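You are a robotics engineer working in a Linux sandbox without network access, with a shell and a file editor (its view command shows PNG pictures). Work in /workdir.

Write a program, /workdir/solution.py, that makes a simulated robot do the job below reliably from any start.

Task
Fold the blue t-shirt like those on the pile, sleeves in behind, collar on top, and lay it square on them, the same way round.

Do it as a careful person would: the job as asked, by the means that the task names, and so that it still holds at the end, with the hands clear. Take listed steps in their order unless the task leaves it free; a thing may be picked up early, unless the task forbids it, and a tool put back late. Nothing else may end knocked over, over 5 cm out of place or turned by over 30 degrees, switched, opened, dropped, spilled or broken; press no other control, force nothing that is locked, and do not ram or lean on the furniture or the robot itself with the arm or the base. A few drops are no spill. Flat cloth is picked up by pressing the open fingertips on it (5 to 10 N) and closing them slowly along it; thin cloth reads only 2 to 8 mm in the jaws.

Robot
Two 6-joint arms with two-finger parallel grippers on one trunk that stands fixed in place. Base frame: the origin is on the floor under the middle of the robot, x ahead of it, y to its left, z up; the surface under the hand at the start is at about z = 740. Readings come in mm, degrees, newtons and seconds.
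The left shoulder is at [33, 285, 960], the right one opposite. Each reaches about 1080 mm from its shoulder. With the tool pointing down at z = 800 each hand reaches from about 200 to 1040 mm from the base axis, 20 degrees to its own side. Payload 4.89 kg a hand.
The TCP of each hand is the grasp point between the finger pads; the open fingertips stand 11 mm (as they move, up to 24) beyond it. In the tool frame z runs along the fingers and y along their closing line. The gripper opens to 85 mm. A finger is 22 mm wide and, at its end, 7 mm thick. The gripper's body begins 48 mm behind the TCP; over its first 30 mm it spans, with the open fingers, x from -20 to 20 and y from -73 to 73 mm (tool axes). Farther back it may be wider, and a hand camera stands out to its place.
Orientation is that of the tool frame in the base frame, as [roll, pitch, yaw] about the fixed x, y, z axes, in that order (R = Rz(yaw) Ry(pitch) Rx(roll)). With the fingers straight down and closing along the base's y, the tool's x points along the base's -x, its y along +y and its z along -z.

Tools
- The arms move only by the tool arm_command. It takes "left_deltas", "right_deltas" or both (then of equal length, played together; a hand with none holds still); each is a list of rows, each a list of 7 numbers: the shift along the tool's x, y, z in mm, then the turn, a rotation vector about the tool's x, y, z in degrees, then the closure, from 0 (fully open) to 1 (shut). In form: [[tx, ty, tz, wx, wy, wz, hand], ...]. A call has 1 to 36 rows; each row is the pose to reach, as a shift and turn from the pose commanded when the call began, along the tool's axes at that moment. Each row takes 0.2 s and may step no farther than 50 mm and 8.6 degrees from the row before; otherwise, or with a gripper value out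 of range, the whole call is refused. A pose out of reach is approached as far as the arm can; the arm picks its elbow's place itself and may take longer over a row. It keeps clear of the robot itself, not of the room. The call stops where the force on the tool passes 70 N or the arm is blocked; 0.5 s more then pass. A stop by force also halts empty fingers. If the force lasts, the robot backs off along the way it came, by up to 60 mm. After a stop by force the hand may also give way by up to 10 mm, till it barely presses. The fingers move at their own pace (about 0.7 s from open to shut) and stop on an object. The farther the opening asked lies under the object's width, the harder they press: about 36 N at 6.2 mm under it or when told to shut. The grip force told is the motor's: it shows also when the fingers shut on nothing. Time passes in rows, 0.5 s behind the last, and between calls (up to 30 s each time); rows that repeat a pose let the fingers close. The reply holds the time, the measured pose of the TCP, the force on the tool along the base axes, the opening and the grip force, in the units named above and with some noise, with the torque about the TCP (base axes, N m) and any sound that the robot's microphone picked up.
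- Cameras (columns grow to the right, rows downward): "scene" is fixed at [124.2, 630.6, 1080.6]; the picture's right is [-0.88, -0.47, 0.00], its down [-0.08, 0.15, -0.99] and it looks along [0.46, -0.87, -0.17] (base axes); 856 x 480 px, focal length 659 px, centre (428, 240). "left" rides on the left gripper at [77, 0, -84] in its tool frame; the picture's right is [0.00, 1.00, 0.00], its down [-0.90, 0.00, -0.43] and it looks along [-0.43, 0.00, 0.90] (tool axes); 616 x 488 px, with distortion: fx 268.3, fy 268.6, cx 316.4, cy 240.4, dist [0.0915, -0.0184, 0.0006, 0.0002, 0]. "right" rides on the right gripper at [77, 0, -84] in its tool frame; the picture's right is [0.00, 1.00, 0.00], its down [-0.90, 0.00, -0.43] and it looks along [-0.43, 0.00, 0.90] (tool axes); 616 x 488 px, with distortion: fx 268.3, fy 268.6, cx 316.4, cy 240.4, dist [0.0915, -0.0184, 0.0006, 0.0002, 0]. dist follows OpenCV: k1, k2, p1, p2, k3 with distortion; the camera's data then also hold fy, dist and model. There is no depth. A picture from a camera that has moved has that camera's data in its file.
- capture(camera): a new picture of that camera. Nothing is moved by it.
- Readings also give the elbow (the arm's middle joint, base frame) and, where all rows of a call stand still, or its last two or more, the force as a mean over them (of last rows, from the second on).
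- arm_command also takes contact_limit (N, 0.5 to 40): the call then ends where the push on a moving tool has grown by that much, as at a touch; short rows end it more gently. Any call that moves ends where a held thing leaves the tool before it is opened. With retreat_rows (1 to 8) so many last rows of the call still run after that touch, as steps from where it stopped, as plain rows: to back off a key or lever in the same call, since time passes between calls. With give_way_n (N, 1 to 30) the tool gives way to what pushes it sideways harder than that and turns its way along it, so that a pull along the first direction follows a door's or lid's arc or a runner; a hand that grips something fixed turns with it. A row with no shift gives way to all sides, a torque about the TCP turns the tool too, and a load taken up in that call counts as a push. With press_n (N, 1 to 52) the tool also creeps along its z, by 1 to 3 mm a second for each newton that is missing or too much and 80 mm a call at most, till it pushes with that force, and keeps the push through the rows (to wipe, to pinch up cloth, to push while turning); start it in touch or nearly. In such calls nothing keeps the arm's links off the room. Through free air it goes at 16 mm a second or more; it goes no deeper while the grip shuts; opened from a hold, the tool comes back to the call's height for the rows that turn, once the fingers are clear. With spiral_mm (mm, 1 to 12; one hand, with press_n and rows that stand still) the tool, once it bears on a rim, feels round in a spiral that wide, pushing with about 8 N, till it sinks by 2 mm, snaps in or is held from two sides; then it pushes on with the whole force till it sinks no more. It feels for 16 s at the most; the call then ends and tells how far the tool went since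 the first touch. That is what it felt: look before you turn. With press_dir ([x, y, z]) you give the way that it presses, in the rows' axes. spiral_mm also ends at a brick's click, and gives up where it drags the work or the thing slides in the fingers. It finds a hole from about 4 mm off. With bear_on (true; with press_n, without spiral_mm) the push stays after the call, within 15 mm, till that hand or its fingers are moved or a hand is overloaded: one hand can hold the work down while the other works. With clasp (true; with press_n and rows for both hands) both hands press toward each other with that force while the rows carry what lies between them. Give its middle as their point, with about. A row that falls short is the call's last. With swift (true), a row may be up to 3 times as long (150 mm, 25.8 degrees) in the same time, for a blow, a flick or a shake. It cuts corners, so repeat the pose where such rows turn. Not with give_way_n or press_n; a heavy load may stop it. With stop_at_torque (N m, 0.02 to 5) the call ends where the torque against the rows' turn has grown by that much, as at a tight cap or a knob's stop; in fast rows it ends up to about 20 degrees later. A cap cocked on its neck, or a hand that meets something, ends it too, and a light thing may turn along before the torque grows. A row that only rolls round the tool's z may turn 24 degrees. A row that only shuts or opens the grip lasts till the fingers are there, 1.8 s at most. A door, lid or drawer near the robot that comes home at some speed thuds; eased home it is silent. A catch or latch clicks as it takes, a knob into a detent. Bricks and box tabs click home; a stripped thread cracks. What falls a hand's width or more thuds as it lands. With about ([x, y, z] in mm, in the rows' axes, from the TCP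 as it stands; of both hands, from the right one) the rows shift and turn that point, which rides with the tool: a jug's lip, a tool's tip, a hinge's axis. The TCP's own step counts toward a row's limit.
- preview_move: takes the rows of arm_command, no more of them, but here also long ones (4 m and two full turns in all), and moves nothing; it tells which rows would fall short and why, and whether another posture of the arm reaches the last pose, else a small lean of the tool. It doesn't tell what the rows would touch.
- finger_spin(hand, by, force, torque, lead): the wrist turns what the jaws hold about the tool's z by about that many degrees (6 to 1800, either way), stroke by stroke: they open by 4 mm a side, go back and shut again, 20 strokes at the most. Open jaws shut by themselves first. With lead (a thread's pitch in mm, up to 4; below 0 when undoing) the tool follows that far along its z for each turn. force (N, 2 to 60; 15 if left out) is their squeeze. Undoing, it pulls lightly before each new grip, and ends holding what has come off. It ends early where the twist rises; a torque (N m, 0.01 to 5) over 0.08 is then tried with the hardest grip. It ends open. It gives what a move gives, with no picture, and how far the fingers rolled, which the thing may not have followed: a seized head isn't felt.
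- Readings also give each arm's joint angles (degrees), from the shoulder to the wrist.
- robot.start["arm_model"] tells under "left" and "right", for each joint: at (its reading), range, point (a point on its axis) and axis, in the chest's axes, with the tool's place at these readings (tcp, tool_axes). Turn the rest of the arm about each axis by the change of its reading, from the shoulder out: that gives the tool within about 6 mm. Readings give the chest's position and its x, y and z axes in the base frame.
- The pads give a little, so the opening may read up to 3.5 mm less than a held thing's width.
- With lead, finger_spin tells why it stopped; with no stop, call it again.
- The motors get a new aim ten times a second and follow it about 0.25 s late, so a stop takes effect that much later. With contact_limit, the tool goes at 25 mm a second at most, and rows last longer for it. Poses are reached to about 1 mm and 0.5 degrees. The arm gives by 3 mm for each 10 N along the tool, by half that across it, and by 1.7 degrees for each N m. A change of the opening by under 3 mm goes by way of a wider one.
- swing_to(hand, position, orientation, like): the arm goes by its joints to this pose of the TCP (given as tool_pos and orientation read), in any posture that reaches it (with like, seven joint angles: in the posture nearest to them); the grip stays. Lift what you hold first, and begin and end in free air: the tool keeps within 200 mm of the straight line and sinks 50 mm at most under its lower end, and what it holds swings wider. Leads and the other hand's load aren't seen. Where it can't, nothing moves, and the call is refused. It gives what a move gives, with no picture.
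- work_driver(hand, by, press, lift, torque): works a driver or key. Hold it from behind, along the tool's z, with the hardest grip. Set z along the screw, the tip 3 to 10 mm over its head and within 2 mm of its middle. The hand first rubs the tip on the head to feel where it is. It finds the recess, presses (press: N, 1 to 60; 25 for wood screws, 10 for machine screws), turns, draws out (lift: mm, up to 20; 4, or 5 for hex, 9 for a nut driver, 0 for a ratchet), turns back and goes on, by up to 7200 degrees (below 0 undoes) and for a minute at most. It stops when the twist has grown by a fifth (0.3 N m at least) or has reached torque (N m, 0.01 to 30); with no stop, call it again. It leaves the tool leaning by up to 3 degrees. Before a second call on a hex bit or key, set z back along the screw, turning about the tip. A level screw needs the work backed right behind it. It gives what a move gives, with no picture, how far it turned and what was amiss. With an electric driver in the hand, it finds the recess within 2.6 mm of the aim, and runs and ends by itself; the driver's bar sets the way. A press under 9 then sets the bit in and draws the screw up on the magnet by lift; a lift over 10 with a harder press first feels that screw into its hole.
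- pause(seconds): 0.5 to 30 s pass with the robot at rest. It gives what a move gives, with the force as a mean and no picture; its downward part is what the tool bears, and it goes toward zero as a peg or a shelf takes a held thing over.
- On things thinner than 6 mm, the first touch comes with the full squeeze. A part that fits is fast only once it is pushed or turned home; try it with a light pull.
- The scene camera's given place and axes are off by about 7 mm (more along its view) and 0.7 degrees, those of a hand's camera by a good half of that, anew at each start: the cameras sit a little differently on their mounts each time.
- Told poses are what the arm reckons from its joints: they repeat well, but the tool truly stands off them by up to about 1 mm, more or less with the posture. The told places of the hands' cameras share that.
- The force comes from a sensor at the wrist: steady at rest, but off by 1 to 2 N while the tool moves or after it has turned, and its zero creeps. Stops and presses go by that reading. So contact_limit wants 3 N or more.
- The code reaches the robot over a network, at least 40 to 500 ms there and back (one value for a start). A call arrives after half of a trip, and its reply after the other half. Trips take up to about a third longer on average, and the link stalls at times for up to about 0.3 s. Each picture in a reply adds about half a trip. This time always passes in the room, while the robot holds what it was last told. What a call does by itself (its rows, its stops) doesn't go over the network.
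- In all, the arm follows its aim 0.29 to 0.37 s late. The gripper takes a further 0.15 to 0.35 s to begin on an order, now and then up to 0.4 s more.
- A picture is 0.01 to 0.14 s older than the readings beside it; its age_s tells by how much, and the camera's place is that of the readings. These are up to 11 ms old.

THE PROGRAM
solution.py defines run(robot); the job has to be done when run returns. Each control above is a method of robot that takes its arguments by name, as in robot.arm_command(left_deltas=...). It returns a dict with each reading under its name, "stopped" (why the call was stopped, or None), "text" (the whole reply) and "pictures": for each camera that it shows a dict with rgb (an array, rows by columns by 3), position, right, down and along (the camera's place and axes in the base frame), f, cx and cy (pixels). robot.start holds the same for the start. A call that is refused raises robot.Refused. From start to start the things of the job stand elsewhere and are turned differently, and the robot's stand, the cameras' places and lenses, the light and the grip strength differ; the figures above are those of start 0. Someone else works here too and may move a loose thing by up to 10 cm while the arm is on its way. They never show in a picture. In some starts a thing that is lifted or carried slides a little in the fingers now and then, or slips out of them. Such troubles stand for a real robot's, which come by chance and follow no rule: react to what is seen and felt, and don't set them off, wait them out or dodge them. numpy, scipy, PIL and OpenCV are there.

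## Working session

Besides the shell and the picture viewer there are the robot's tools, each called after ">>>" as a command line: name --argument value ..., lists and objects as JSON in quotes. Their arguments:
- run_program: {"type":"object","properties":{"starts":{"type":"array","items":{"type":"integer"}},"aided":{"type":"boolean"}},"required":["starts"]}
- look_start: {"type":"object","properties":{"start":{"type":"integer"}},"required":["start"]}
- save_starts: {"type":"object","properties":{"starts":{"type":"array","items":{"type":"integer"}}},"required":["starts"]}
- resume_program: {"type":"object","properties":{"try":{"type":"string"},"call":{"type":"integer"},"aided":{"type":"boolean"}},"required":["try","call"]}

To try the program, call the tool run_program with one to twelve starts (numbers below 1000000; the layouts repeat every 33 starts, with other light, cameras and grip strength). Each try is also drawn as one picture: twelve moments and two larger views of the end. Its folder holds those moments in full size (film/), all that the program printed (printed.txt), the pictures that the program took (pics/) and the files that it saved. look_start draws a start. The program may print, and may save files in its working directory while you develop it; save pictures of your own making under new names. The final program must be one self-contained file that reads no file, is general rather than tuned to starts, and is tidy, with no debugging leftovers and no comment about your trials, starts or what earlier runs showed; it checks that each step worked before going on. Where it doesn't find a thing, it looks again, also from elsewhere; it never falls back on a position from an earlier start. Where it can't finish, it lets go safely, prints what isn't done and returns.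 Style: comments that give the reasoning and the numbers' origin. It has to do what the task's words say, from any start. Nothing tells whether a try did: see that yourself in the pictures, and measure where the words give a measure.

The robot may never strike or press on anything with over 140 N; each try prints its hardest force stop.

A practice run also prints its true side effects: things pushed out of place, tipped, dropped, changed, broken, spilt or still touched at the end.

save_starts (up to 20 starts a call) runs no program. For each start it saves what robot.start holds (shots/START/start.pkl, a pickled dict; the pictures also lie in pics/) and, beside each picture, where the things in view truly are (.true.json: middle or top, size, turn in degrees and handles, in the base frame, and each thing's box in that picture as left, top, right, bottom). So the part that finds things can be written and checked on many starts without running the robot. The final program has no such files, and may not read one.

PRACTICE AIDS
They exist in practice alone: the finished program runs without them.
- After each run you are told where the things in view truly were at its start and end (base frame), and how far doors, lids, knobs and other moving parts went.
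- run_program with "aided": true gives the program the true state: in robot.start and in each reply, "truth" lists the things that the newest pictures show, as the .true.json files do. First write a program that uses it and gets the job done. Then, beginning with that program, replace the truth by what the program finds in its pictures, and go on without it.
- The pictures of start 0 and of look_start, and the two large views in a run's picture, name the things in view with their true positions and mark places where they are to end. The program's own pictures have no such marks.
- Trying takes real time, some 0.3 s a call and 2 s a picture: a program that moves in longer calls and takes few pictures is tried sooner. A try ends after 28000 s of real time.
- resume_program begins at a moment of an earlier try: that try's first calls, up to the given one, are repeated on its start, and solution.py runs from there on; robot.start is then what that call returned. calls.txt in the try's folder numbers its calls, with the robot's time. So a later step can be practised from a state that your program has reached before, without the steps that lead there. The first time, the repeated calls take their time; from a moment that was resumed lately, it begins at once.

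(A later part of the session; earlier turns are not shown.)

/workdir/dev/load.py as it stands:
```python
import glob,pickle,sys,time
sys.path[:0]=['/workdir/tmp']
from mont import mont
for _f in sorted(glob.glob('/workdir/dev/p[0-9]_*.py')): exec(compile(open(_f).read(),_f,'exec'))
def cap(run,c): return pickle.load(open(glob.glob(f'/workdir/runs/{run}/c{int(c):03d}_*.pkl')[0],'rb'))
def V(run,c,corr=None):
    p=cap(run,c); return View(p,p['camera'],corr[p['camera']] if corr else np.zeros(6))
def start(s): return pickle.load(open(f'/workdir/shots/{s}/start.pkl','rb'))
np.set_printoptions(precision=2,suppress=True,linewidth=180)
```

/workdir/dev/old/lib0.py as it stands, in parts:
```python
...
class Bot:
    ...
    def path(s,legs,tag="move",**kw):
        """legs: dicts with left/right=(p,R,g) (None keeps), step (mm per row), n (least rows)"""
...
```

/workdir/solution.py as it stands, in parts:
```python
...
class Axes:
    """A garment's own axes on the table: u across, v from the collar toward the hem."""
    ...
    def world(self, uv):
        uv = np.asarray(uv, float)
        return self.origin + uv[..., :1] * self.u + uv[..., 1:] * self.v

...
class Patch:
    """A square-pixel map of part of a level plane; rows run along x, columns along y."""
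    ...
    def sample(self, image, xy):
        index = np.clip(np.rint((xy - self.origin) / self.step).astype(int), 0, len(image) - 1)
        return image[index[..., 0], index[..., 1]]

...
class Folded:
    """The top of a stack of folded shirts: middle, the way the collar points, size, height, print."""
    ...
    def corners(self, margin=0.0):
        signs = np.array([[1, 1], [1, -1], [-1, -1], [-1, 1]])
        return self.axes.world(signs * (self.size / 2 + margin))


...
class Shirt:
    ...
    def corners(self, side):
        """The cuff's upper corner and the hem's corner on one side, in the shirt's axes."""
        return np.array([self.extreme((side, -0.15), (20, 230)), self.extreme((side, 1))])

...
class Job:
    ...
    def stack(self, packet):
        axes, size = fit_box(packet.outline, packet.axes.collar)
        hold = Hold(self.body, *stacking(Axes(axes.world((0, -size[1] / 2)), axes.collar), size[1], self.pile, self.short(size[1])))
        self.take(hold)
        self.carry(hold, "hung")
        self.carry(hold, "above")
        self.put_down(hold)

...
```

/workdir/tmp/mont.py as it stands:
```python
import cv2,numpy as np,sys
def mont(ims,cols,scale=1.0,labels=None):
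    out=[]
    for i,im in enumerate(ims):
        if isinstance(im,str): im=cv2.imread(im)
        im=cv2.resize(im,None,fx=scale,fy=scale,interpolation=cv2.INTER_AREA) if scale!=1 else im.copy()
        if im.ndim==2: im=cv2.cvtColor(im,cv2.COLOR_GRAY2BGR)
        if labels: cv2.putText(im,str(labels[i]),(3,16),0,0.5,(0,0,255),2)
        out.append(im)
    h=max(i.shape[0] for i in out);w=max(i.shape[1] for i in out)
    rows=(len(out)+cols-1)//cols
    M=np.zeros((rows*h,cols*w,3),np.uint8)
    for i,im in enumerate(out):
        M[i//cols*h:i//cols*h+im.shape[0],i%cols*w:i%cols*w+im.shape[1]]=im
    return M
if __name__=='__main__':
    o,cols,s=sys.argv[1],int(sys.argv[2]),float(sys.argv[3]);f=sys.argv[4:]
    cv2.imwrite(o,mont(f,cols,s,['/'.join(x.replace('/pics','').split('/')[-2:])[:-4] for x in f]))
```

```bash
cd /workdir; ls tmp runs; cat tmp/sum.py tmp/seq.py tmp/seq2.py tmp/lays.py; cat tmp/dryall.sh
```

```text
runs:
002_start2
004_start0
005_start0
005_start18
005_start3
005_start4
005_start6
005_start8
006_start0
006_start1
006_start12
006_start19
006_start3
006_start4
006_start6
006_start8
007_start0
008_start0
009_start0
010_start0
011_start0
012_start0
013_start0
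014_start0
015_start0
016_start0
017_start0
018_start0
019_start0
020_start0
021_start0
021_start10
021_start14
021_start15
021_start2
021_start22
021_start24
021_start27
021_start29
021_start31
021_start33
021_start7
022_start0
022_start1
022_start12
022_start16
022_start17
022_start3
022_start30
022_start4
022_start6
022_start8
023_start100
023_start103
023_start105
023_start106
023_start111
023_start113
023_start114
023_start116
023_start121
023_start123
023_start129
023_start99
024_start132
024_start133
024_start135
024_start136
024_start140
024_start143
024_start144
024_start148
024_start152
024_start157
024_start158
024_start159
025_start170
025_start172
025_start174
025_start176
025_start178
025_start183
025_start184
025_start186
025_start188
025_start191
025_start193
025_start197
026_start198
026_start199
026_start201
026_start202
026_start204
026_start205
026_start206
026_start207
026_start212
026_start216
026_start226
026_start230
027_start233
027_start236
027_start241
027_start242
027_start246
027_start248
027_start252
027_start253
027_start255
027_start260
027_start262
027_start263

tmp:
a.png
b.png
c.png
caps.py
corr021.pkl
dry.py
dry1.txt
dry2.py
dryall.sh
fin.py
hang.py
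lays.py
laytab.py
log.txt
maps
mkmap.py
mkset.py
mont.py
res.pkl
seq.py
seq2.py
set.pkl
show.py
spots.py
sum.py
t.py
t2.py
tab.py
why.py
"""sum.py run: one line per start"""
import sys,glob,re
for f in sorted(glob.glob(f'/workdir/runs/{sys.argv[1]}_start*/log.txt')):
    L=[l.strip() for l in open(f)]; out=[f.split('start')[1].split('/')[0]]; n=0
    for l in L:
        if l.startswith('#V'): out.append(l[1:].replace(' ','_'))
        if l.startswith('#shirt'):
            m=re.search(r'spread (\S+) misfit (\S+) flaw (\S+)() (\w).* L (.*) W (.*)',l); n+=1
            if m[2]!='0.0':
                if n>2: out.append(f'{m[1][1:] if m[1][0]=="0" else m[1]}/{m[3]}{"U" if m[5]=="T" else "D"}')
            elif float(m[1])<.62:
                W=eval(m[7]); out.append(('W'+' '.join(f'{-a}:{b}' for a,b in W)) if len(W)>3 else 'L'+m[6].replace(' ',''))
        if l.startswith('#width'): out.append('g'+l[8:-1].replace(' ','')) if any(o[0]=='W' for o in out) else 0
        if l.startswith('#final'): out.append(l.split("top_z")[-1][2:-3] if 'top_z' in l else l[6:])
        if l.startswith(('#why','#!')): out.append(l[:70])
        if l.startswith('#corners'): out.append(l[8:].replace(' ',''))
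    out.append('retries %d'%(sum('press_n' in l for l in L)-2*sum(l.startswith('#width') for l in L)))
    print(*out)
"""seq.py out px cols picks run_startN...: the looks of runs in the shirt's own axes (picks: python slice/indices or f for the final view)"""
exec(open('/workdir/dev/load.py').read())
import json,os
px,cols=int(sys.argv[2]),int(sys.argv[3]); picks=sys.argv[4].split(',')
class Q:
    def __init__(s,A,c,half): t=np.linspace(-half,half,px); s.c,s.half=np.array(c),half; s.xy=A.world(np.stack(np.meshgrid(-t+c[0],t+c[1]),-1))
    def px(s,uv): return np.rint(((np.array(uv)-s.c)*[-1,1]/s.half+1)/2*(px-1)).astype('i4')
ims=[];L=[]
for r in sys.argv[5:]:
    d=f'/workdir/runs/{r}/'; corr=pickle.load(open(d+'corr.pk','rb')); S=sorted(glob.glob(d+'s[0-9]*.pk')); n=int(r.split('start')[1]); tag=''.join(l[2:].strip() for l in open(d+'log.txt') if l.startswith('#V'))
    for k in picks:
        try:
            if k=='s':
                im=pickle.load(open(sorted(glob.glob(d+'c*scene.pkl'))[-1],'rb')); v=View(im,'scene'); t=max([t for f in glob.glob(f'/workdir/shots/{n%33}/pics/*.true.json') for t in json.load(open(f))['things'] if t['name'].startswith('folded')],key=lambda t:t['centre'][2]); u,w=v.pixels(np.array(t['centre'],float)); h=int(170*659/np.linalg.norm(v.position-t['centre'])); im=cv2.resize(cv2.getRectSubPix(v.rgb,(2*h,2*h),(float(u),float(w))),(px,px))
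            elif k[0]=='f':
                t=max([t for f in glob.glob(f'/workdir/shots/{n%33}/pics/*.true.json') for t in json.load(open(f))['things'] if t['name'].startswith('folded')],key=lambda t:t['centre'][2])
                c=int(sorted(glob.glob(d+'c*t.pkl'))[-4+int(k[1:] or 0)].split('/')[-1][1:4]); q=Q(Axes(t['centre'][:2],t['yaw']+90),(0,0),170); im=V(r,c,corr).from_above(q,80)[0].copy()
                for g,col in((0,(255,0,0)),(15,(255,255,0))): cv2.polylines(im,[q.px(np.array([(1,1),(1,-1),(-1,-1),(-1,1)])*[94.5+g,114.5+g])],True,col,1)
            else:
                f=S[int(k)]; s=pickle.load(open(f,'rb')); c=int(f.split('/')[-1][1:4]); A=Axes(s['origin'],s['collar']); l=A.local(s['outline']); q=Q(A,(l.min(0)+l.max(0))/2,max(np.ptp(l,axis=0).max()/2+20,170)); im=V(r,c-1,corr).from_above(q,6)[0].copy()
                for u in(-92,0,92):
                    for v in range(0,420,15): cv2.circle(im,tuple(q.px((u,v))),0,(255,0,0))
                for v in(0,222,405):
                    for u in range(-150,150,15): cv2.circle(im,tuple(q.px((u,v))),0,(255,0,0))
            g=np.percentile(im[...,2],90); im=(np.clip(im/g,0,1.05)**2*228).astype('u1')
        except IndexError: im=np.zeros((px,px,3),'u1')
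        ims.append(im[...,::-1].copy()); L.append(f'{n} {tag}' if k==picks[0] else '')
cv2.imwrite(sys.argv[1],mont(ims,cols,1,L))
"""seq2.py px cols run_startN:a:b ...: looks in base axes with the following pinches (red left, green right) and where they were laid"""
exec(open('/workdir/dev/load.py').read())
px,cols=int(sys.argv[1]),int(sys.argv[2]); ims=[];L=[]
for arg in sys.argv[3:]:
    r,a,b=arg.split(':'); d=f'/workdir/runs/{r}/'; corr=pickle.load(open(d+'corr.pk','rb')); S=sorted(glob.glob(d+'s[0-9]*.pk')); H=sorted(glob.glob(d+'h[0-9]*.pk')); num=lambda f:int(f.split('/')[-1][1:4])
    for k,f in list(enumerate(S))[int(a):int(b)]:
        s=pickle.load(open(f,'rb')); c=(s['outline'].min(0)+s['outline'].max(0))/2; half=310; t=np.linspace(half,-half,px)
        class q: xy=np.stack(np.meshgrid(t,t,indexing='ij'),-1)+c
        P=lambda p:tuple(np.rint((half-(np.array(p)[:2]-c))[::-1]/2/half*(px-1)).astype(int).tolist())
        im=V(r,num(f)-1,corr).from_above(q,6)[0]; g=np.percentile(im[...,2],90); im=(np.clip(im/g,0,1.05)**2*228).astype('u1'); A=Axes(s['origin'],s['collar'])
        for p in A.world(PATTERN[::3]): cv2.circle(im,P(p),0,(255,255,0))
        h=[x for x in H if num(f)<=num(x)<(num(S[k+1]) if k+1<len(S) else 999)]
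        if h:
            h=pickle.load(open(h[0],'rb'))
            for n,p,e,col in zip(HANDS,h['pts'][0][1],h['pts'][1][1],((255,0,0),(0,255,0))):
                x=h['shifts'][n]; cv2.line(im,P(p[:3]+x),P(p[:3]-x),col,1); cv2.circle(im,P(p[:3]+x),2,col,-1); cv2.circle(im,P(np.clip(e[:2],c-half+8,c+half-8)),4,col,1)
        ims.append(im[...,::-1].copy()); L.append(f'{r[9:]}.{k}')
cv2.imwrite('/workdir/tmp/a.png',mont(ims,cols,1,L))
"""lays.py run: ways, grips, taut and outcome of each lay"""
import sys,glob,re
for f in sorted(glob.glob(f'/workdir/runs/{sys.argv[1]}*/log.txt')):
    out=[f.split('start')[1].split('/')[0]]; on=False
    for l in open(f):
        if l.startswith('#spot'): out.append('@'+l.split()[3][:-2])
        if l.startswith('#hold'): on='lay_by' in l; on and out.append(l.split()[4])
        if on and l.startswith('#taut') and 'True' in l: out.append('t'+l.split()[2])
        if on and l.startswith('#shirt'): m=re.search(r'spread (\S+) .*flaw (\S+) (\w)',l); out.append('%.0f/%s%s |'%(100*float(m[1]),m[2],'U'*(m[3]=='T'))); on=False
    print(*out)
cd /workdir/tmp; export OMP_NUM_THREADS=1 OPENBLAS_NUM_THREADS=1; echo ${@:-$(ls maps | sed 's/.pkl//' | sort -n)} | xargs -n1 -P2 sh -c 'python3 dry2.py $0 2>&1 | awk "/!!/{if(n++<3)print;next}{print}" | tail -4'
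```

```bash
cd /workdir/tmp; python sum.py 027; echo; python lays.py 024; python lays.py 025; python lays.py 026; python lays.py 027; rm -f a.png; python seq.py a.png 300 5 -4,-2,-1,f,s 027_start236 027_start242 027_start263
```

```text
233 V_0 .786/65D .863/65D .940/41D 1.013/36U .863/72D .995/48D #! the shirt will not lie flat retries 1
236 V_0 .978/25D W89:93 93:93 95:92 93:80 75:80 g3.2,2.9 L[210,214,213] g7.7,6.7  844 [[57,-74],[-81,-60],[17,-15],[-34,7]][8,-100] retries 0
241 V_12 .947/24D .926/51U 1.012/13D #! a side did not fold in straight retries 0
242 V_12 .764/63D .791/57D .890/50D .965/30D .995/12D W94:90 96:93 95:92 94:90 87:79 g2.8,3.7 L[216,220,217] g8.5,6.9  840 [[59,-67],[-47,-62],[30,-25],[-32,-21]][-22,-101] retries 0
246 V_0 .891/74D .987/16U .937/44D .957/35U .955/32D .967/37U #! the shirt will not lie flat retries 0
248 V_0 .799/73U .961/31D .932/36U .929/37D .897/63U .966/23D #! the shirt will not lie flat retries 1
252 V_12 .775/62D .811/74D .822/64D .842/55D .858/48D .904/51D #! the shirt will not lie flat retries 0
253 V_0 .986/16U .938/51D .978/17U .899/57D .963/34U .913/48D #! the shirt will not lie flat retries 0
255 V_12 .761/62U .810/67D .830/49D .779/71D .799/61D .783/62D #! the shirt will not lie flat retries 0
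260 V_12 #! the cloth could not be pinched retries 4
262 V_12 .761/73U .958/51U .985/16D .932/47U .985/23D .866/54U #! the shirt will not lie flat retries 0
263 V_0 .808/80D 1.006/14D W95:95 95:93 92:88 90:86 84:80 g2.0,3.3 L[206,210,213] g7.3,8.2  839 [[105,-63],[-44,-55],[29,-31],[-28,-46]][-5,-110] retries 0

170 @190 [[445, 96/15 | [[680, 93/43 | [[688, 98/24 |
172 @240 [[623, 97/24 |
174 @300 [[541, 97/11 | [[708, 91/27 | [[724, 97/21 |
176 @250 [[479, t340 85/81 | [[856, 97/10 |
178 @250 [[489, 97/16 | [[833, 94/27 |
183 @100 [[443, t310 87/20 | [[486, 94/31 | [[442, 98/18 |
184 @240 [[486, t303 75/69 | [[680, 91/33 | [[703, 97/16 |
186 @270 [[498, 100/9 | [[787, 98/31 | [[810, 100/14 |
188 @270 [[486, 89/52 | [[810, 95/20 |
191 @190 [[510, t334 87/44 | [[478, 95/21 | [[752, 100/12 |
193 @240
197 @200 [[710, 99/8 | [[637, 94/33 | [[872, 100/10 |
198 @100 l0,r0 t334 95/27 | l0,r0 99/14 |
199 @250 r0,l0 100/14 |
201 @190 r0,l0 14/347 | r0,l0 99/14 |
202 @220 r0,l0 t287 74/88 | r0,l15 92/55U | r0,l0 97/24 |
204 @240 r0,l0 t312 91/44 | r0,l-15 90/54U | r0,l0 100/13 |
205 @240 r30,l0 t287 73/75 | r0,l30 99/19 |
206 @190 r0,l0 t285 73/89 | l0,r-15 64/181 | r-15,l0 94/22 | l0,r0 100/11 |
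207 @300 r0,l0 t273 74/108 | r0,l0 92/63 | r-45,l0 99/21 |
212 @250 r0,l0 98/12 |
216 @100 l0,r0 97/13 |
226 @240 r0,l0 92/36 | r0,l0 99/17U | r0,l0 100/13 | r0,l15 t242 8/342 | r45,l0 97/21 |
230 @280 r0,l0 t322 92/37 | r60,l0 91/52 | r-45,l0 101/10 |
233 @100 l0,r0 t330 79/65 | l36,r-36 t344 86/65 | l0,r0 94/41 | l-0,r-12 101/36U | l0,r0 86/72 | l48,r-24 100/48 |
236 @190 r0,l0 98/25 |
241 @260 r36,l60 95/24 | r0,l0 93/51U | r0,l0 101/13 |
242 @250 r0,l-0 t323 76/63 | r0,l0 t324 79/57 | r0,l0 89/50 | r0,l0 96/30 | r0,l0 100/12 |
246 @80 l84,r0 t350 89/74 | l0,r0 99/16U | l0,r0 94/44 | l0,r0 96/35U | l0,r0 96/32 | l0,r0 97/37U |
248 @240 r0,l0 t317 80/73U | r0,l0 96/31 | r0,l0 93/36U | r0,l0 93/37 | r0,l0 90/63U | r0,l0 97/23 |
252 @270 r-12,l0 t330 78/62 | r0,l0 t331 81/74 | r0,l0 t339 82/64 | r-0,l0 t332 84/55 | r0,l0 t338 86/48 | r0,l0 t340 90/51 |
253 @110 l0,r0 99/16U | l0,r0 94/51 | l0,r0 98/17U | l0,r0 90/57 | l0,r0 96/34U | l0,r0 91/48 |
255 @200 r-36,l-48 t328 76/62U | r0,l0 81/67 | r0,l48 83/49 | r0,l48 78/71 | r0,l48 t339 80/61 | r-12,l48 78/62 |
260 @110 l0,r0
262 @280 r-12,l-24 t335 76/73U | r-72,l36 96/51U | r0,l0 98/16 | r0,l0 93/47U | r0,l0 98/23 | r0,l0 87/54U |
263 @260 r48,l0 t330 81/80 | r0,l12 101/14 |Traceback (most recent call last):
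  File "/workdir/tmp/lays.py", line 9, in <module>
    if on and l.startswith('#shirt'): m=re.search(r'spread (\S+) .*flaw (\S+) (\w)',l); out.append('%.0f/%s%s |'%(100*float(m[1]),m[2],'U'*(m[3]=='T'))); on=False
                                                                                                                            ~^^^
TypeError: 'NoneType' object is not subscriptable
```

View /workdir/tmp/a.png

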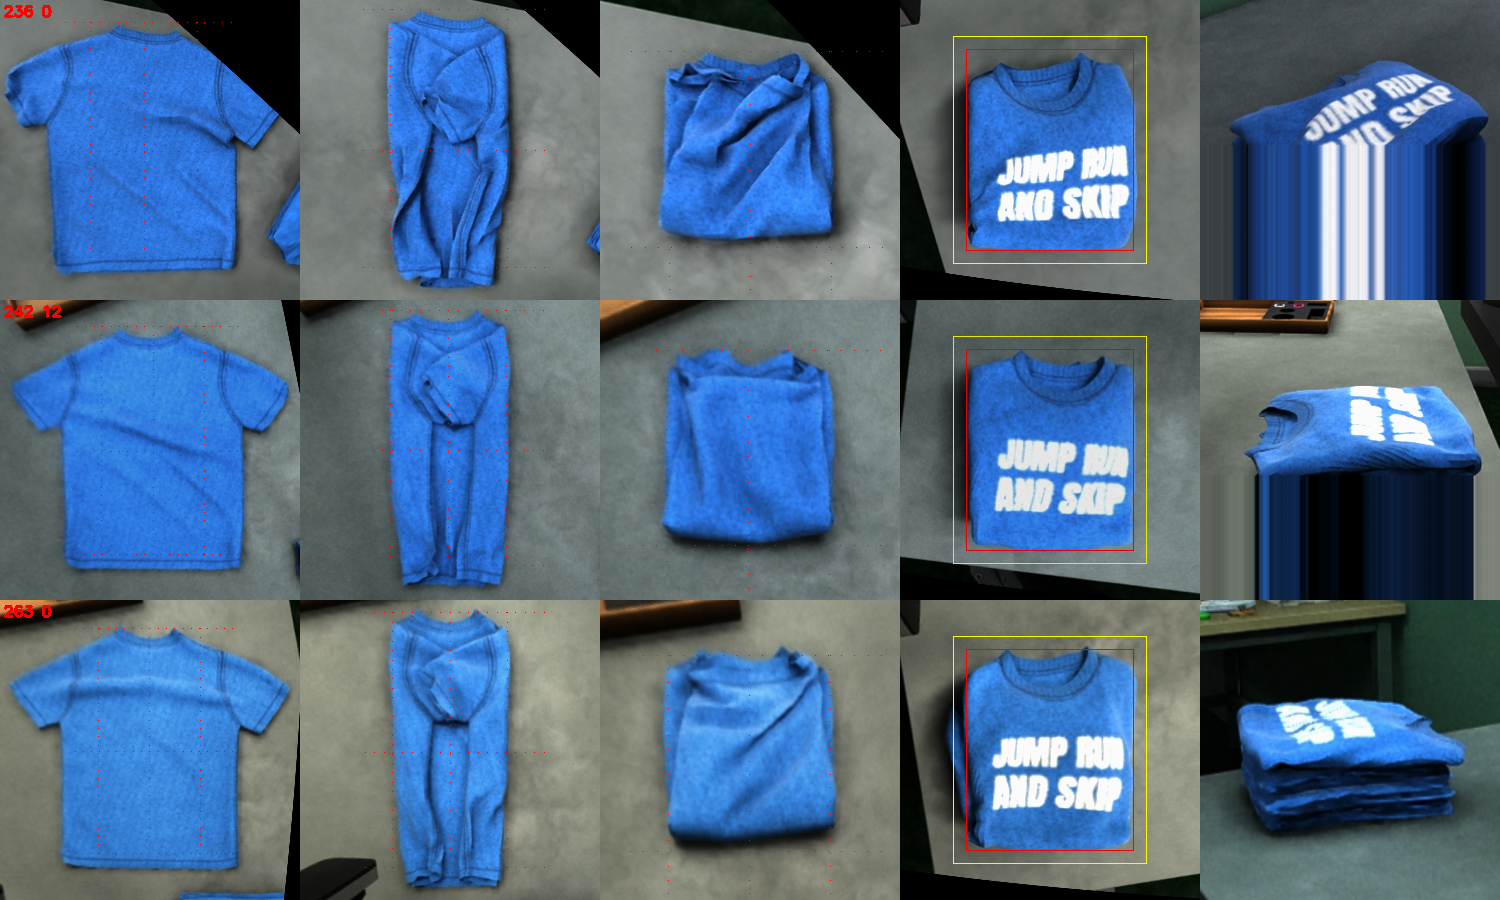

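```bash
cd /workdir/tmp; cat spots.py dry2.py ../dev/load.py; rm -f a.png; python seq2.py 300 5 027_start253:1:6 027_start246:2:7 027_start262:2:7
```

```text
"""spots.py layouts...: draw table, pile, heap and the chosen spot"""
import sys,os; sys.path[:0]=['/workdir','/workdir/dev','/workdir/tmp']
import solution as S,fake,numpy as np,pickle
from solution import *
from mont import mont
os.chdir('/tmp'); ims=[];L=[]
for n in map(int,sys.argv[1:]):
    M=pickle.load(open(f'/workdir/tmp/maps/{n}.pkl','rb')); j=Job(fake.Fake(n,vars(S)))
    j.map=Patch(M['c'],800,4.); j.top=M['top']; p=Folded.__new__(Folded); vars(p).update(M['pile']); p.axes=Axes(*p.axes); j.note_pile(p)
    fc=j.fold_cost; T=[]
    def f(pl): c=fc(pl); T.append((R1(pl.origin),round(pl.collar),round(c),round(j.map.sample(j.room,pl.world(PATTERN)).min()))); return c
    j.fold_cost=f; j.choose_spot(); print(n,R1(p.axes.origin),round(p.axes.collar),T[:6])
    xy=np.stack(np.meshgrid(np.arange(1400,-50,-4.),np.arange(900,-900,-4.),indexing='ij'),-1); px=lambda q:np.rint(np.stack([(900-q[...,1])/4,(1400-q[...,0])/4],-1)).astype('i4')
    im=np.dstack([j.map.sample(j.top,xy)*150+50]*3).astype('u1').copy()
    cv2.polylines(im,[px(p.corners())],True,(255,0,0),2); cv2.line(im,px(p.axes.origin),px(p.axes.world((0,-115))),(255,0,0),2)
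    cv2.polylines(im,[px(M['heap'])],True,(0,140,0),1); cv2.polylines(im,[px(j.spot.world(PATTERN))],True,(0,0,255),2)
    for y in(420,-420):
        for r in(10,920,1060): cv2.circle(im,px(np.array([60,y])),r//4,(0,200,200) if y>0 else (200,0,200),1)
    ims.append(im);L.append(str(n))
cv2.imwrite('/workdir/tmp/a.png',mont(ims,4,1,L))
"""dry2.py layouts...: plan the whole job with made-up outlines"""
import sys,os; sys.path[:0]=['/workdir','/workdir/dev']
import solution as S,fake,numpy as np,pickle,time,traceback
from solution import *
def clip(o,lo,hi): return resample(np.clip(o,lo,hi),4)
d='/workdir/runs/022_start0/'; import glob
_s=pickle.load(open(sorted(glob.glob(d+'s[0-9]*.pk'))[1],'rb')); _p=np.array(pickle.load(open(sorted(glob.glob(d+'h*.pk'))[0],'rb'))['pts'][1][1])[:,:2]; _a=bearing(_p[0]-_p[1])+90; O1=Axes(_p.mean(0),_s['collar']+wrap(_a-_s['collar'],180)).local(_s['outline'])
os.makedirs(f'/tmp/dry{os.getpid()}'); os.chdir(f'/tmp/dry{os.getpid()}')
for n in map(int,sys.argv[1:]):
    if os.path.exists('log.txt'): os.remove('log.txt')
    rng=np.random.default_rng([n,int(os.environ.get('SEED',0))]); M=pickle.load(open(f'/workdir/tmp/maps/{n}.pkl','rb')); W={'o':M['heap'],'stage':0}
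    def survey(s):
        s.map=Patch(M['c'],800,4.); s.top=M['top']; p=Folded.__new__(Folded); vars(p).update(M['pile']); p.axes=Axes(*p.axes); s.note_pile(p); s.shirt_near=W['o'].mean(0)
    def put_down(s,hold,*a,**k):
        PD(s,hold,*a,**k); mid=np.mean([s.body.tip(h)[:2] for h in HANDS],0); names=[f.name for f in traceback.extract_stack()]
        if 'lay_by_side' in names:
            sh=Shirt(W['o'],False); W['up']=W.get('up',False)!=(np.sign(sh.axes.local(W['down'])[0])!=np.sign(s.spot.local(mid)[0]))
        if 'open_out' in names:
            W['o']=Axes(mid-25*hold.forward,bearing(hold.forward)).world(O1)
        elif 'lay_by_hem' in names or 'lay_by_side' in names: e=rng.normal(size=3)*[8,9,4]*('SEED' in os.environ); W['a']=Axes(Axes(s.spot.world(e[:2]+[0,216]),s.spot.collar+e[2]).world((0,-216)),s.spot.collar+e[2]); W['l']=resample(PATTERN,4); W['o']=W['a'].world(W['l'])
        elif 'turn_over' in names:
            f=W['a'].local(W['a'].origin+hold.forward)
            e=fold_line(W['l'][:,1],184); z=0*e; W['l']=clip(W['l'],np.c_[-e if f[0]>.7 else z-999,z-9],np.c_[e if f[0]<-.7 else z+999,z+(222 if f[1]<-.7 else 999)]); W['o']=W['a'].world(W['l'])
    if 'PD' not in globals(): PD=Job.put_down; TK=Job.take
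    def take(s,hold): TK(s,hold); W['down']=np.mean([s.body.tip(h)[:2] for h in HANDS],0)
    Job.take=take
    Job.survey=survey; Job.put_down=put_down; Job.pictures=lambda s:[0]
    def see(s,near,d=560,h=4):
        if not s.view(near,d): print('  !! no view')
        return W['o'],W.get('up',False)
    Job.see_shirt=see; Job.see_pile=lambda s:s.pile; Job.check_unmoved=lambda *a:None
    t=time.time()
    try: S.run(fake.Fake(n,vars(S)))
    except Exception as e: print('  EXC',traceback.format_exc()[-400:] if not isinstance(e,Setback) else e)
    L=open('log.txt').read().split('\n')
    print(n,'%.0fs'%(time.time()-t),*[l[6:] for l in L if l.startswith('#spot')],*[l.split()[2] for l in L if l.startswith('#hold')],[w for l in L for w in l.split() if w.startswith('t=')][-1])
    [print('   ',l[:230]) for l in [l for l in L if l.startswith('#why')][:2]]
os.system(f'rm -rf /tmp/dry{os.getpid()}')
import glob,pickle,sys,time
sys.path[:0]=['/workdir/tmp']
from mont import mont
for _f in sorted(glob.glob('/workdir/dev/p[0-9]_*.py')): exec(compile(open(_f).read(),_f,'exec'))
def cap(run,c): return pickle.load(open(glob.glob(f'/workdir/runs/{run}/c{int(c):03d}_*.pkl')[0],'rb'))
def V(run,c,corr=None):
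    p=cap(run,c); return View(p,p['camera'],corr[p['camera']] if corr else np.zeros(6))
def start(s): return pickle.load(open(f'/workdir/shots/{s}/start.pkl','rb'))
np.set_printoptions(precision=2,suppress=True,linewidth=180)
```

View /workdir/tmp/a.png

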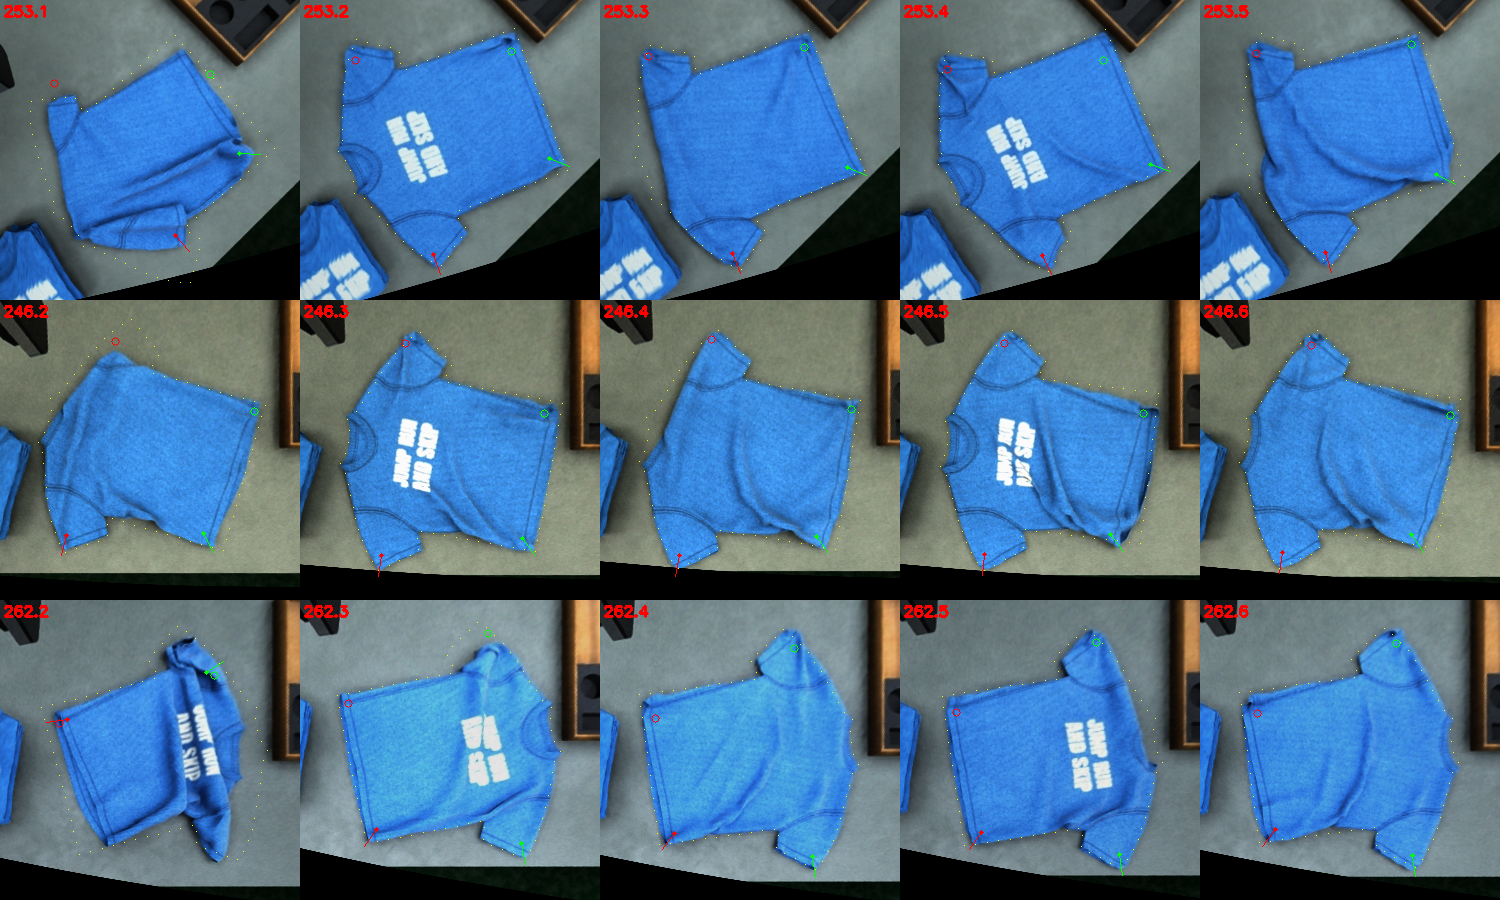

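```bash
cd /workdir/tmp; cat > maps.py <<'E'
"""maps.py layouts...: draw table, pile, heap"""
import sys,os; sys.path[:0]=['/workdir','/workdir/dev','/workdir/tmp']
import solution as S,numpy as np,pickle
from solution import *
from mont import mont
ims=[];L=[]; k=7.
for n in map(int,sys.argv[1:]):
    M=pickle.load(open(f'/workdir/tmp/maps/{n}.pkl','rb')); mp=Patch(M['c'],800,4.); p=Folded.__new__(Folded); vars(p).update(M['pile']); p.axes=Axes(*p.axes)
    xy=np.stack(np.meshgrid(np.arange(1300,0,-k),np.arange(900,-900,-k),indexing='ij'),-1); px=lambda q:np.rint(np.stack([(900-q[...,1])/k,(1300-q[...,0])/k],-1)).astype('i4')
    im=np.dstack([mp.sample(M['top'],xy)*150+50]*3).astype('u1').copy()
    cv2.polylines(im,[px(p.corners())],True,(255,0,0),2); cv2.line(im,px(p.axes.origin),px(p.axes.world((0,-115))),(255,0,0),2)
    cv2.polylines(im,[px(M['heap'])],True,(0,140,0),1)
    for y in(420,-420):
        for r in(10,1060): cv2.circle(im,px(np.array([60,y])),int(r//k),(0,200,200) if y>0 else (200,0,200),1)
    ims.append(im);L.append(str(n))
cv2.imwrite('/workdir/tmp/a.png',mont(ims,7,1,L))
E
rm -f a.png; python maps.py $(seq 0 32); grep -h '#spot' ../runs/02[5-7]*/log.txt | tr '\n' ';'; ls -d ../runs/02[5-7]* | sed 's/.*start//' | awk '{printf "%d ", $1%33}'
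```

```text
#spot [292, -299] 190.0 cpu 2.6;#spot [623, -198] 240.0 cpu 3.2;#spot [827, -344] 300.0 cpu 6.0;#spot [600, -257] 250.0 cpu 1.7;#spot [600, -312] 250.0 cpu 1.9;#spot [639, 148] 100.0 cpu 2.9;#spot [582, -314] 240.0 cpu 2.0;#spot [662, -458] 270.0 cpu 3.8;#spot [702, -395] 270.0 cpu 3.5;#spot [315, -154] 190.0 cpu 1.7;#spot [575, -364] 240.0 cpu 2.7;#spot [451, -177] 200.0 cpu 3.6;#spot [635, 165] 100.0 cpu 8.1;#spot [592, -286] 250.0 cpu 4.8;#spot [397, -69] 190.0 cpu 13.9;#spot [457, -287] 220.0 cpu 3.3;#spot [607, -402] 240.0 cpu 9.7;#spot [659, -268] 240.0 cpu 10.3;#spot [355, -169] 190.0 cpu 8.7;#spot [825, -347] 300.0 cpu 14.3;#spot [619, -415] 250.0 cpu 6.0;#spot [637, 139] 100.0 cpu 6.4;#spot [575, -351] 240.0 cpu 4.0;#spot [814, -332] 280.0 cpu 10.5;#spot [823, 336] 100.0 cpu 65.4;#spot [289, -301] 190.0 cpu 9.2;#spot [827, -241] 260.0 cpu 62.2;#spot [597, -279] 250.0 cpu 4.7;#spot [837, 286] 80.0 cpu 48.7;#spot [568, -393] 240.0 cpu 7.1;#spot [649, -449] 270.0 cpu 11.0;#spot [651, 485] 110.0 cpu 34.1;#spot [315, -319] 200.0 cpu 7.1;#spot [710, 476] 110.0 cpu 155.4;#spot [890, -331] 280.0 cpu 47.0;#spot [677, -349] 260.0 cpu 8.2;5 7 9 11 13 18 19 21 23 26 28 32 0 1 3 4 6 7 8 9 14 18 28 32 2 5 10 11 15 17 21 22 24 29 31 32 
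```

View /workdir/tmp/a.png

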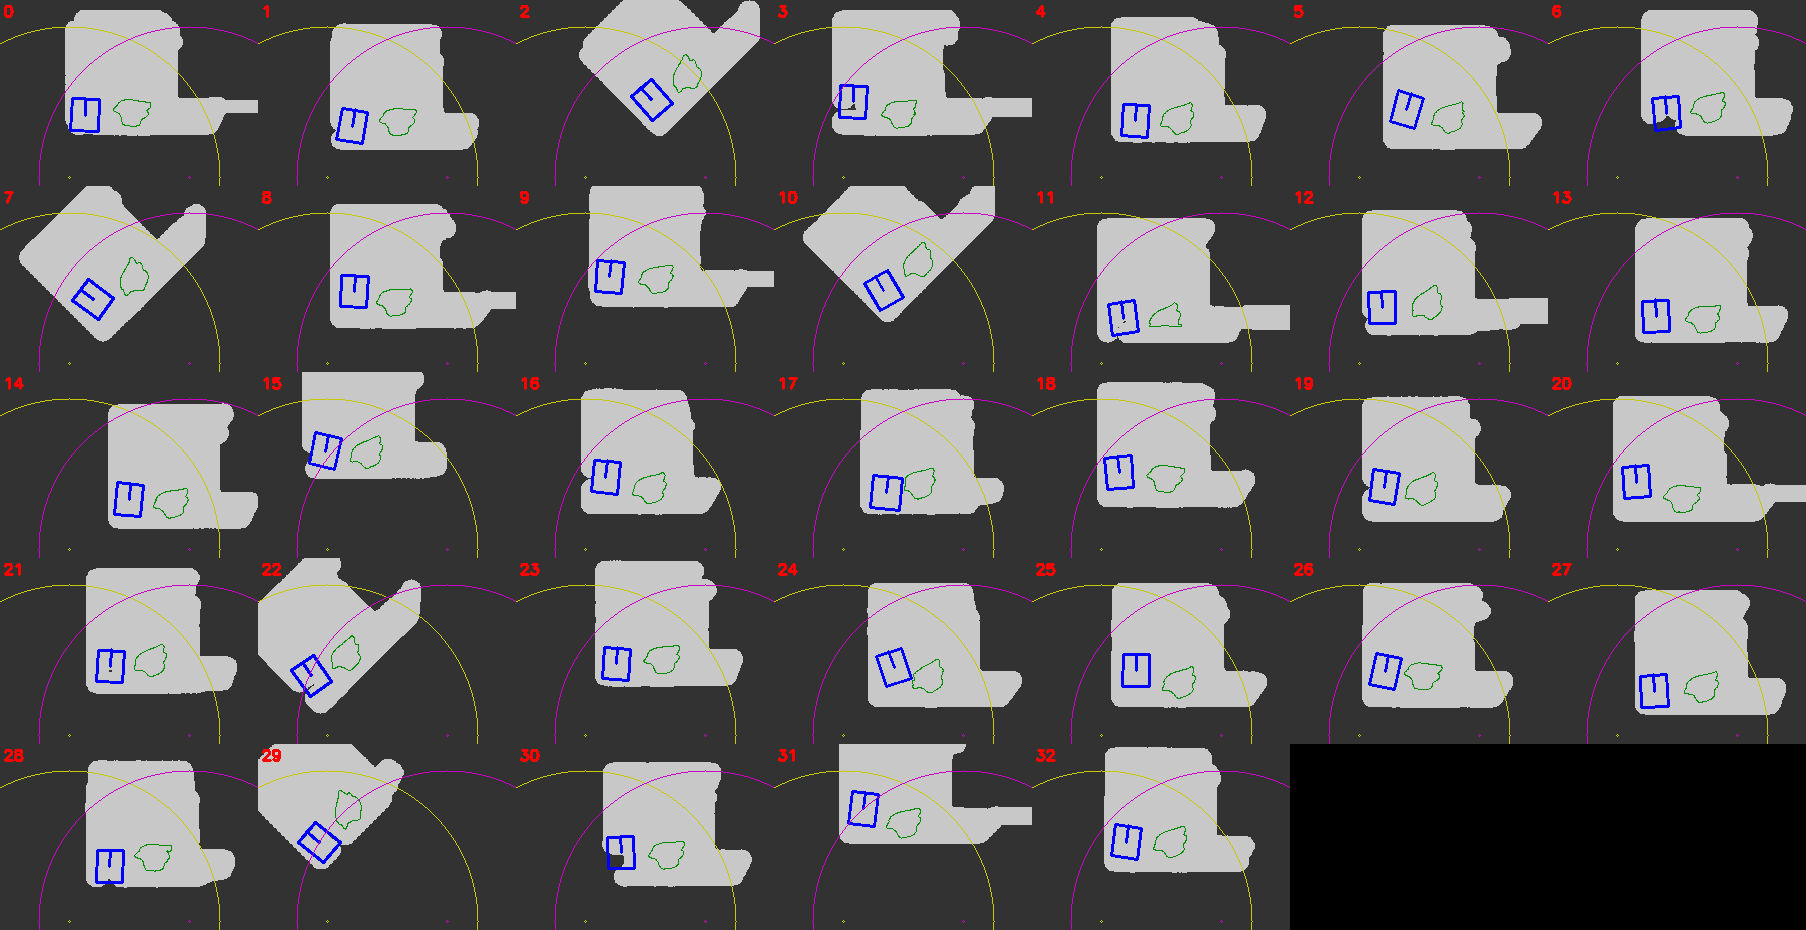

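```bash
cd /workdir/tmp; cat laytab.py; python laytab.py 24 27 | wc; python laytab.py 24 27 | head -5
```

```text
exec(open('/workdir/dev/load.py').read())
import re
rows=[]
for d in sorted(glob.glob('/workdir/runs/0[2-9][0-9]_start*')):
    r=d.split('/')[-1]
    if not int(sys.argv[1])<=int(r[:3])<=int(sys.argv[2]): continue
    prev=None;hold=None;k=0
    for l in open(d+'/log.txt'):
        if l.startswith('#hold'): hold=eval(l[l.index('['):]) if 'lay_by' in l else None; k+=1
        if l.startswith('#taut'): taut=int(l.split()[2])
        if l.startswith('#width'): W=eval(l[7:])
        m=re.match(r'#shirt (\d+) .*spread (\S+) misfit (\S+) flaw ([\d ]+) (\w)',l)
        if m and m[3]!='0.0':
            n=int(m[1]); s=pickle.load(open(d+'/s%03d.pk'%n,'rb')); t=[t for c in(n,n-1) for t in cap(r,c)['truth'] or [] if t['name']=='blue t-shirt']
            cur=dict(T=np.array(t[0]['own_corners'])[:,:2],A=Axes(s['origin'],s['collar']),sp=float(m[2]),fl=max(map(int,m[4].split())),up=m[5]=='T',n=n)
            if hold and prev:
                h=pickle.load(open(d+'/h%03d.pk'%prev['n'],'rb')); P=np.array([p[:2]+h['shifts'][x][:2] for p,x in zip(h['pts'][0][1],HANDS)]); E=np.array(h['pts'][1][1])[:,:2]
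                e,side,o=min((np.linalg.norm(P[::o]-prev['T'][list(p)],axis=1).sum(),nm,o) for nm,p in(('B',(2,1)),('A',(3,0))) for o in(1,-1))
                T=prev['T'][[2,1] if side=='B' else [3,0]]; dl=(prev['A'].local(P[::o])-prev['A'].local(T)); dl[:,0]*=np.sign(prev['A'].local(T)[0,0])
                rows.append((side,'U' if cur['up'] else 'D',r[1:3]+r[8:],k,int(100*prev['sp']),'flip' if cur['up']!=prev['up'] else 'keep',dl.round().astype(int).ravel().tolist(),W[::o],taut,int(100*cur['sp']),cur['fl']))
            prev=cur;hold=None
for x in sorted(rows,key=lambda x:(x[0],x[1],x[5],x[-1])):
    if np.abs(x[6]).max()<45: print(*[str(y).replace(' ','') for y in x])
    105    1155    6014
A D 25t176 3 85 flip [-24,18,-22,-22] [2.9,2.3] 343 97 17
A D 25t188 3 89 flip [-19,14,-5,-21] [1.9,2.7] 343 95 22
A D 25t178 3 97 flip [-22,17,-9,-19] [2.4,2.4] 344 94 27
A D 25t186 3 100 flip [-21,12,-22,-19] [2.4,2.0] 344 98 31
A D 27t246 6 95 flip [-28,5,-6,-30] [2.3,2.3] 343 95 32
```

```bash
cd /workdir/tmp; python laytab.py 24 27 | awk '{print $1 $2,substr($6,1,1),substr($3,4) "." $4,$5,$7,$9,$10 "/" $11}' | tr -d '[]'
```

```text
AD f 176.3 85 -24,18,-22,-22 343 97/17
AD f 188.3 89 -19,14,-5,-21 343 95/22
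AD f 178.3 97 -22,17,-9,-19 344 94/27
AD f 186.3 100 -21,12,-22,-19 344 98/31
AD f 246.6 95 -28,5,-6,-30 343 95/32
AD f 191.3 87 -21,13,-24,-19 343 95/33
AD f 183.3 87 -19,15,-22,-21 342 94/38
AD f 246.4 98 -27,7,-17,-23 343 93/44
AD f 253.7 96 -23,5,-8,-25 343 91/48
AD f 197.3 99 -22,17,-20,-22 343 94/49
AD f 174.3 97 -26,13,-12,-21 343 91/50
AD f 253.3 98 -23,7,-23,-15 343 93/51
AD f 253.5 97 -19,4,-23,-18 344 89/57
AD f 233.6 101 -20,10,-22,-23 343 86/72
AD k 206.7 94 -23,14,-22,-21 343 100/11
AD k 198.3 94 -24,16,-24,-20 344 98/14
AD k 242.5 89 -26,5,-25,-23 343 96/30
AD k 233.4 86 -22,8,1,-12 343 94/41
AD k 233.7 86 -21,9,-15,-14 343 99/48
AD k 252.6 84 -18,-11,-19,-22 338 85/48
AD k 252.7 85 -17,-2,-17,-16 340 90/51
AD k 230.3 92 -23,15,-23,-19 342 91/52
AD k 252.5 82 -21,-7,-21,-24 332 84/55
AD k 242.3 76 -16,-21,-22,-22 324 79/57
AD k 252.2 79 -16,-13,-10,-17 330 77/62
AD k 207.4 71 -22,15,-21,-24 344 92/63
AD k 242.2 81 -2,-21,-21,-20 323 76/63
AD k 252.4 81 -11,-7,-20,-23 339 82/64
AD k 252.3 77 -14,-10,-7,-25 331 81/74
AD k 263.2 84 -2,-27,-13,-21 330 80/80
AU f 226.3 92 -25,14,4,-27 344 98/17
AU f 248.4 96 -24,8,-14,-25 343 93/36
AU f 170.3 96 -21,14,-25,-15 343 93/43
AU f 184.3 75 -21,-6,-16,-21 343 91/45
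AU f 262.5 98 -24,8,-16,-24 343 93/47
AU f 241.3 94 -23,10,-5,-22 344 92/51
AU f 204.3 91 -25,15,-27,-18 344 90/54
AU f 262.7 98 -25,7,-16,-23 344 86/54
AU f 202.4 68 -22,15,-15,-21 344 92/55
AU f 255.2 81 -3,-27,-19,-20 328 76/62
AU f 248.6 92 -21,11,-10,-20 344 89/63
AU f 248.2 67 -20,3,-12,-21 317 79/73
AU f 262.2 78 -10,-23,-13,-19 335 76/73
BD f 204.4 90 -21,12,-3,-10 343 99/13
BD f 226.4 98 -25,14,-11,-18 342 99/13
BD f 241.4 92 -20,1,-17,-19 344 101/13
BD f 201.6 76 -16,22,-22,-22 343 99/14
BD f 262.4 95 -24,11,-13,-21 344 98/16
BD f 184.4 91 -20,4,6,-1 343 97/22
BD f 248.7 89 -22,13,-18,-23 343 96/23
BD f 262.6 93 -26,8,-9,-24 343 98/23
BD f 170.4 93 -21,15,-19,-21 343 98/24
BD f 202.5 92 -17,13,-19,-24 343 97/24
BD f 248.3 79 -25,7,0,-6 344 96/31
BD f 248.5 93 -25,9,-6,-19 343 92/37
BD f 255.3 76 -26,-7,14,-11 342 81/67
BD k 197.4 94 -23,13,-23,-20 343 100/10
BD k 230.4 91 -23,14,-22,-17 343 101/10
BD k 191.4 95 -24,12,-3,-18 344 100/12
BD k 212.2 84 -24,9,-18,-20 344 98/12
BD k 242.6 96 -19,8,-19,-21 344 99/12
BD k 216.2 81 -26,9,-10,-21 343 97/13
BD k 186.4 98 -18,17,-16,-23 343 100/14
BD k 199.2 79 -24,3,-17,-17 343 100/14
BD k 263.3 80 -16,6,-22,-17 342 100/14
BD k 183.4 94 -22,12,-12,-19 344 98/18
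BD k 205.5 75 -19,25,-22,-21 343 99/19
BD k 174.4 91 -28,13,-9,-25 344 97/21
BD k 207.5 92 -27,16,-20,-18 343 98/21
BD k 226.11 78 -2,18,-13,-21 344 97/21
BD k 206.6 70 -16,26,-12,-19 343 94/22
BD k 172.2 84 -24,15,-8,-20 344 97/24
BD k 241.2 80 -17,4,-14,-13 343 94/24
BD k 236.2 82 -25,3,-14,-21 342 97/25
BD k 170.2 81 -24,9,-21,-18 342 96/27
BD k 198.2 83 -17,9,-9,-16 334 94/27
BD k 226.2 80 -24,2,-18,-20 343 92/36
BD k 230.2 85 -6,15,-16,-22 322 92/37
BD k 204.2 85 -1,0,-11,-20 312 91/44
BD k 255.4 81 -14,-20,0,-17 344 83/49
BD k 242.4 79 -28,-9,-20,-21 342 89/50
BD k 255.6 77 -13,-4,2,-18 339 79/61
BD k 255.7 79 -14,-1,-1,-17 342 78/62
BD k 233.2 88 9,14,-17,-20 330 78/65
BD k 233.3 78 -8,8,-9,1 344 86/65
BD k 255.5 83 -9,-16,0,-20 342 77/71
BD k 205.2 81 27,7,-11,-23 287 73/75
BD k 206.2 76 -11,29,-21,-14 285 72/89
BD k 184.2 79 -11,25,-13,-20 303 75/92
BD k 207.2 77 9,44,-10,-19 273 74/108
BU f 174.2 80 -26,9,-19,-21 343 97/13
BU f 186.2 85 -26,9,-13,-15 343 100/15
BU f 197.2 81 -26,5,-14,-22 342 99/16
BU f 246.3 89 -23,7,-16,-25 343 98/16
BU f 253.2 79 -14,4,-19,-21 343 98/16
BU f 253.4 93 -20,5,-20,-24 343 97/17
BU f 178.2 82 -26,4,-20,-13 343 97/23
BU f 253.6 89 -24,10,-3,-23 343 96/34
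BU f 246.5 93 -25,9,-6,-23 343 95/35
BU f 233.5 94 -22,5,-4,-26 343 101/36
BU f 246.7 95 -27,7,-7,-28 342 96/37
BU f 191.2 79 8,-16,6,-14 334 87/44
BU f 188.2 83 -17,2,-8,-14 343 89/52
BU f 183.2 85 18,24,-1,11 310 87/66
BU f 176.2 75 -2,28,-16,-22 340 85/82
```

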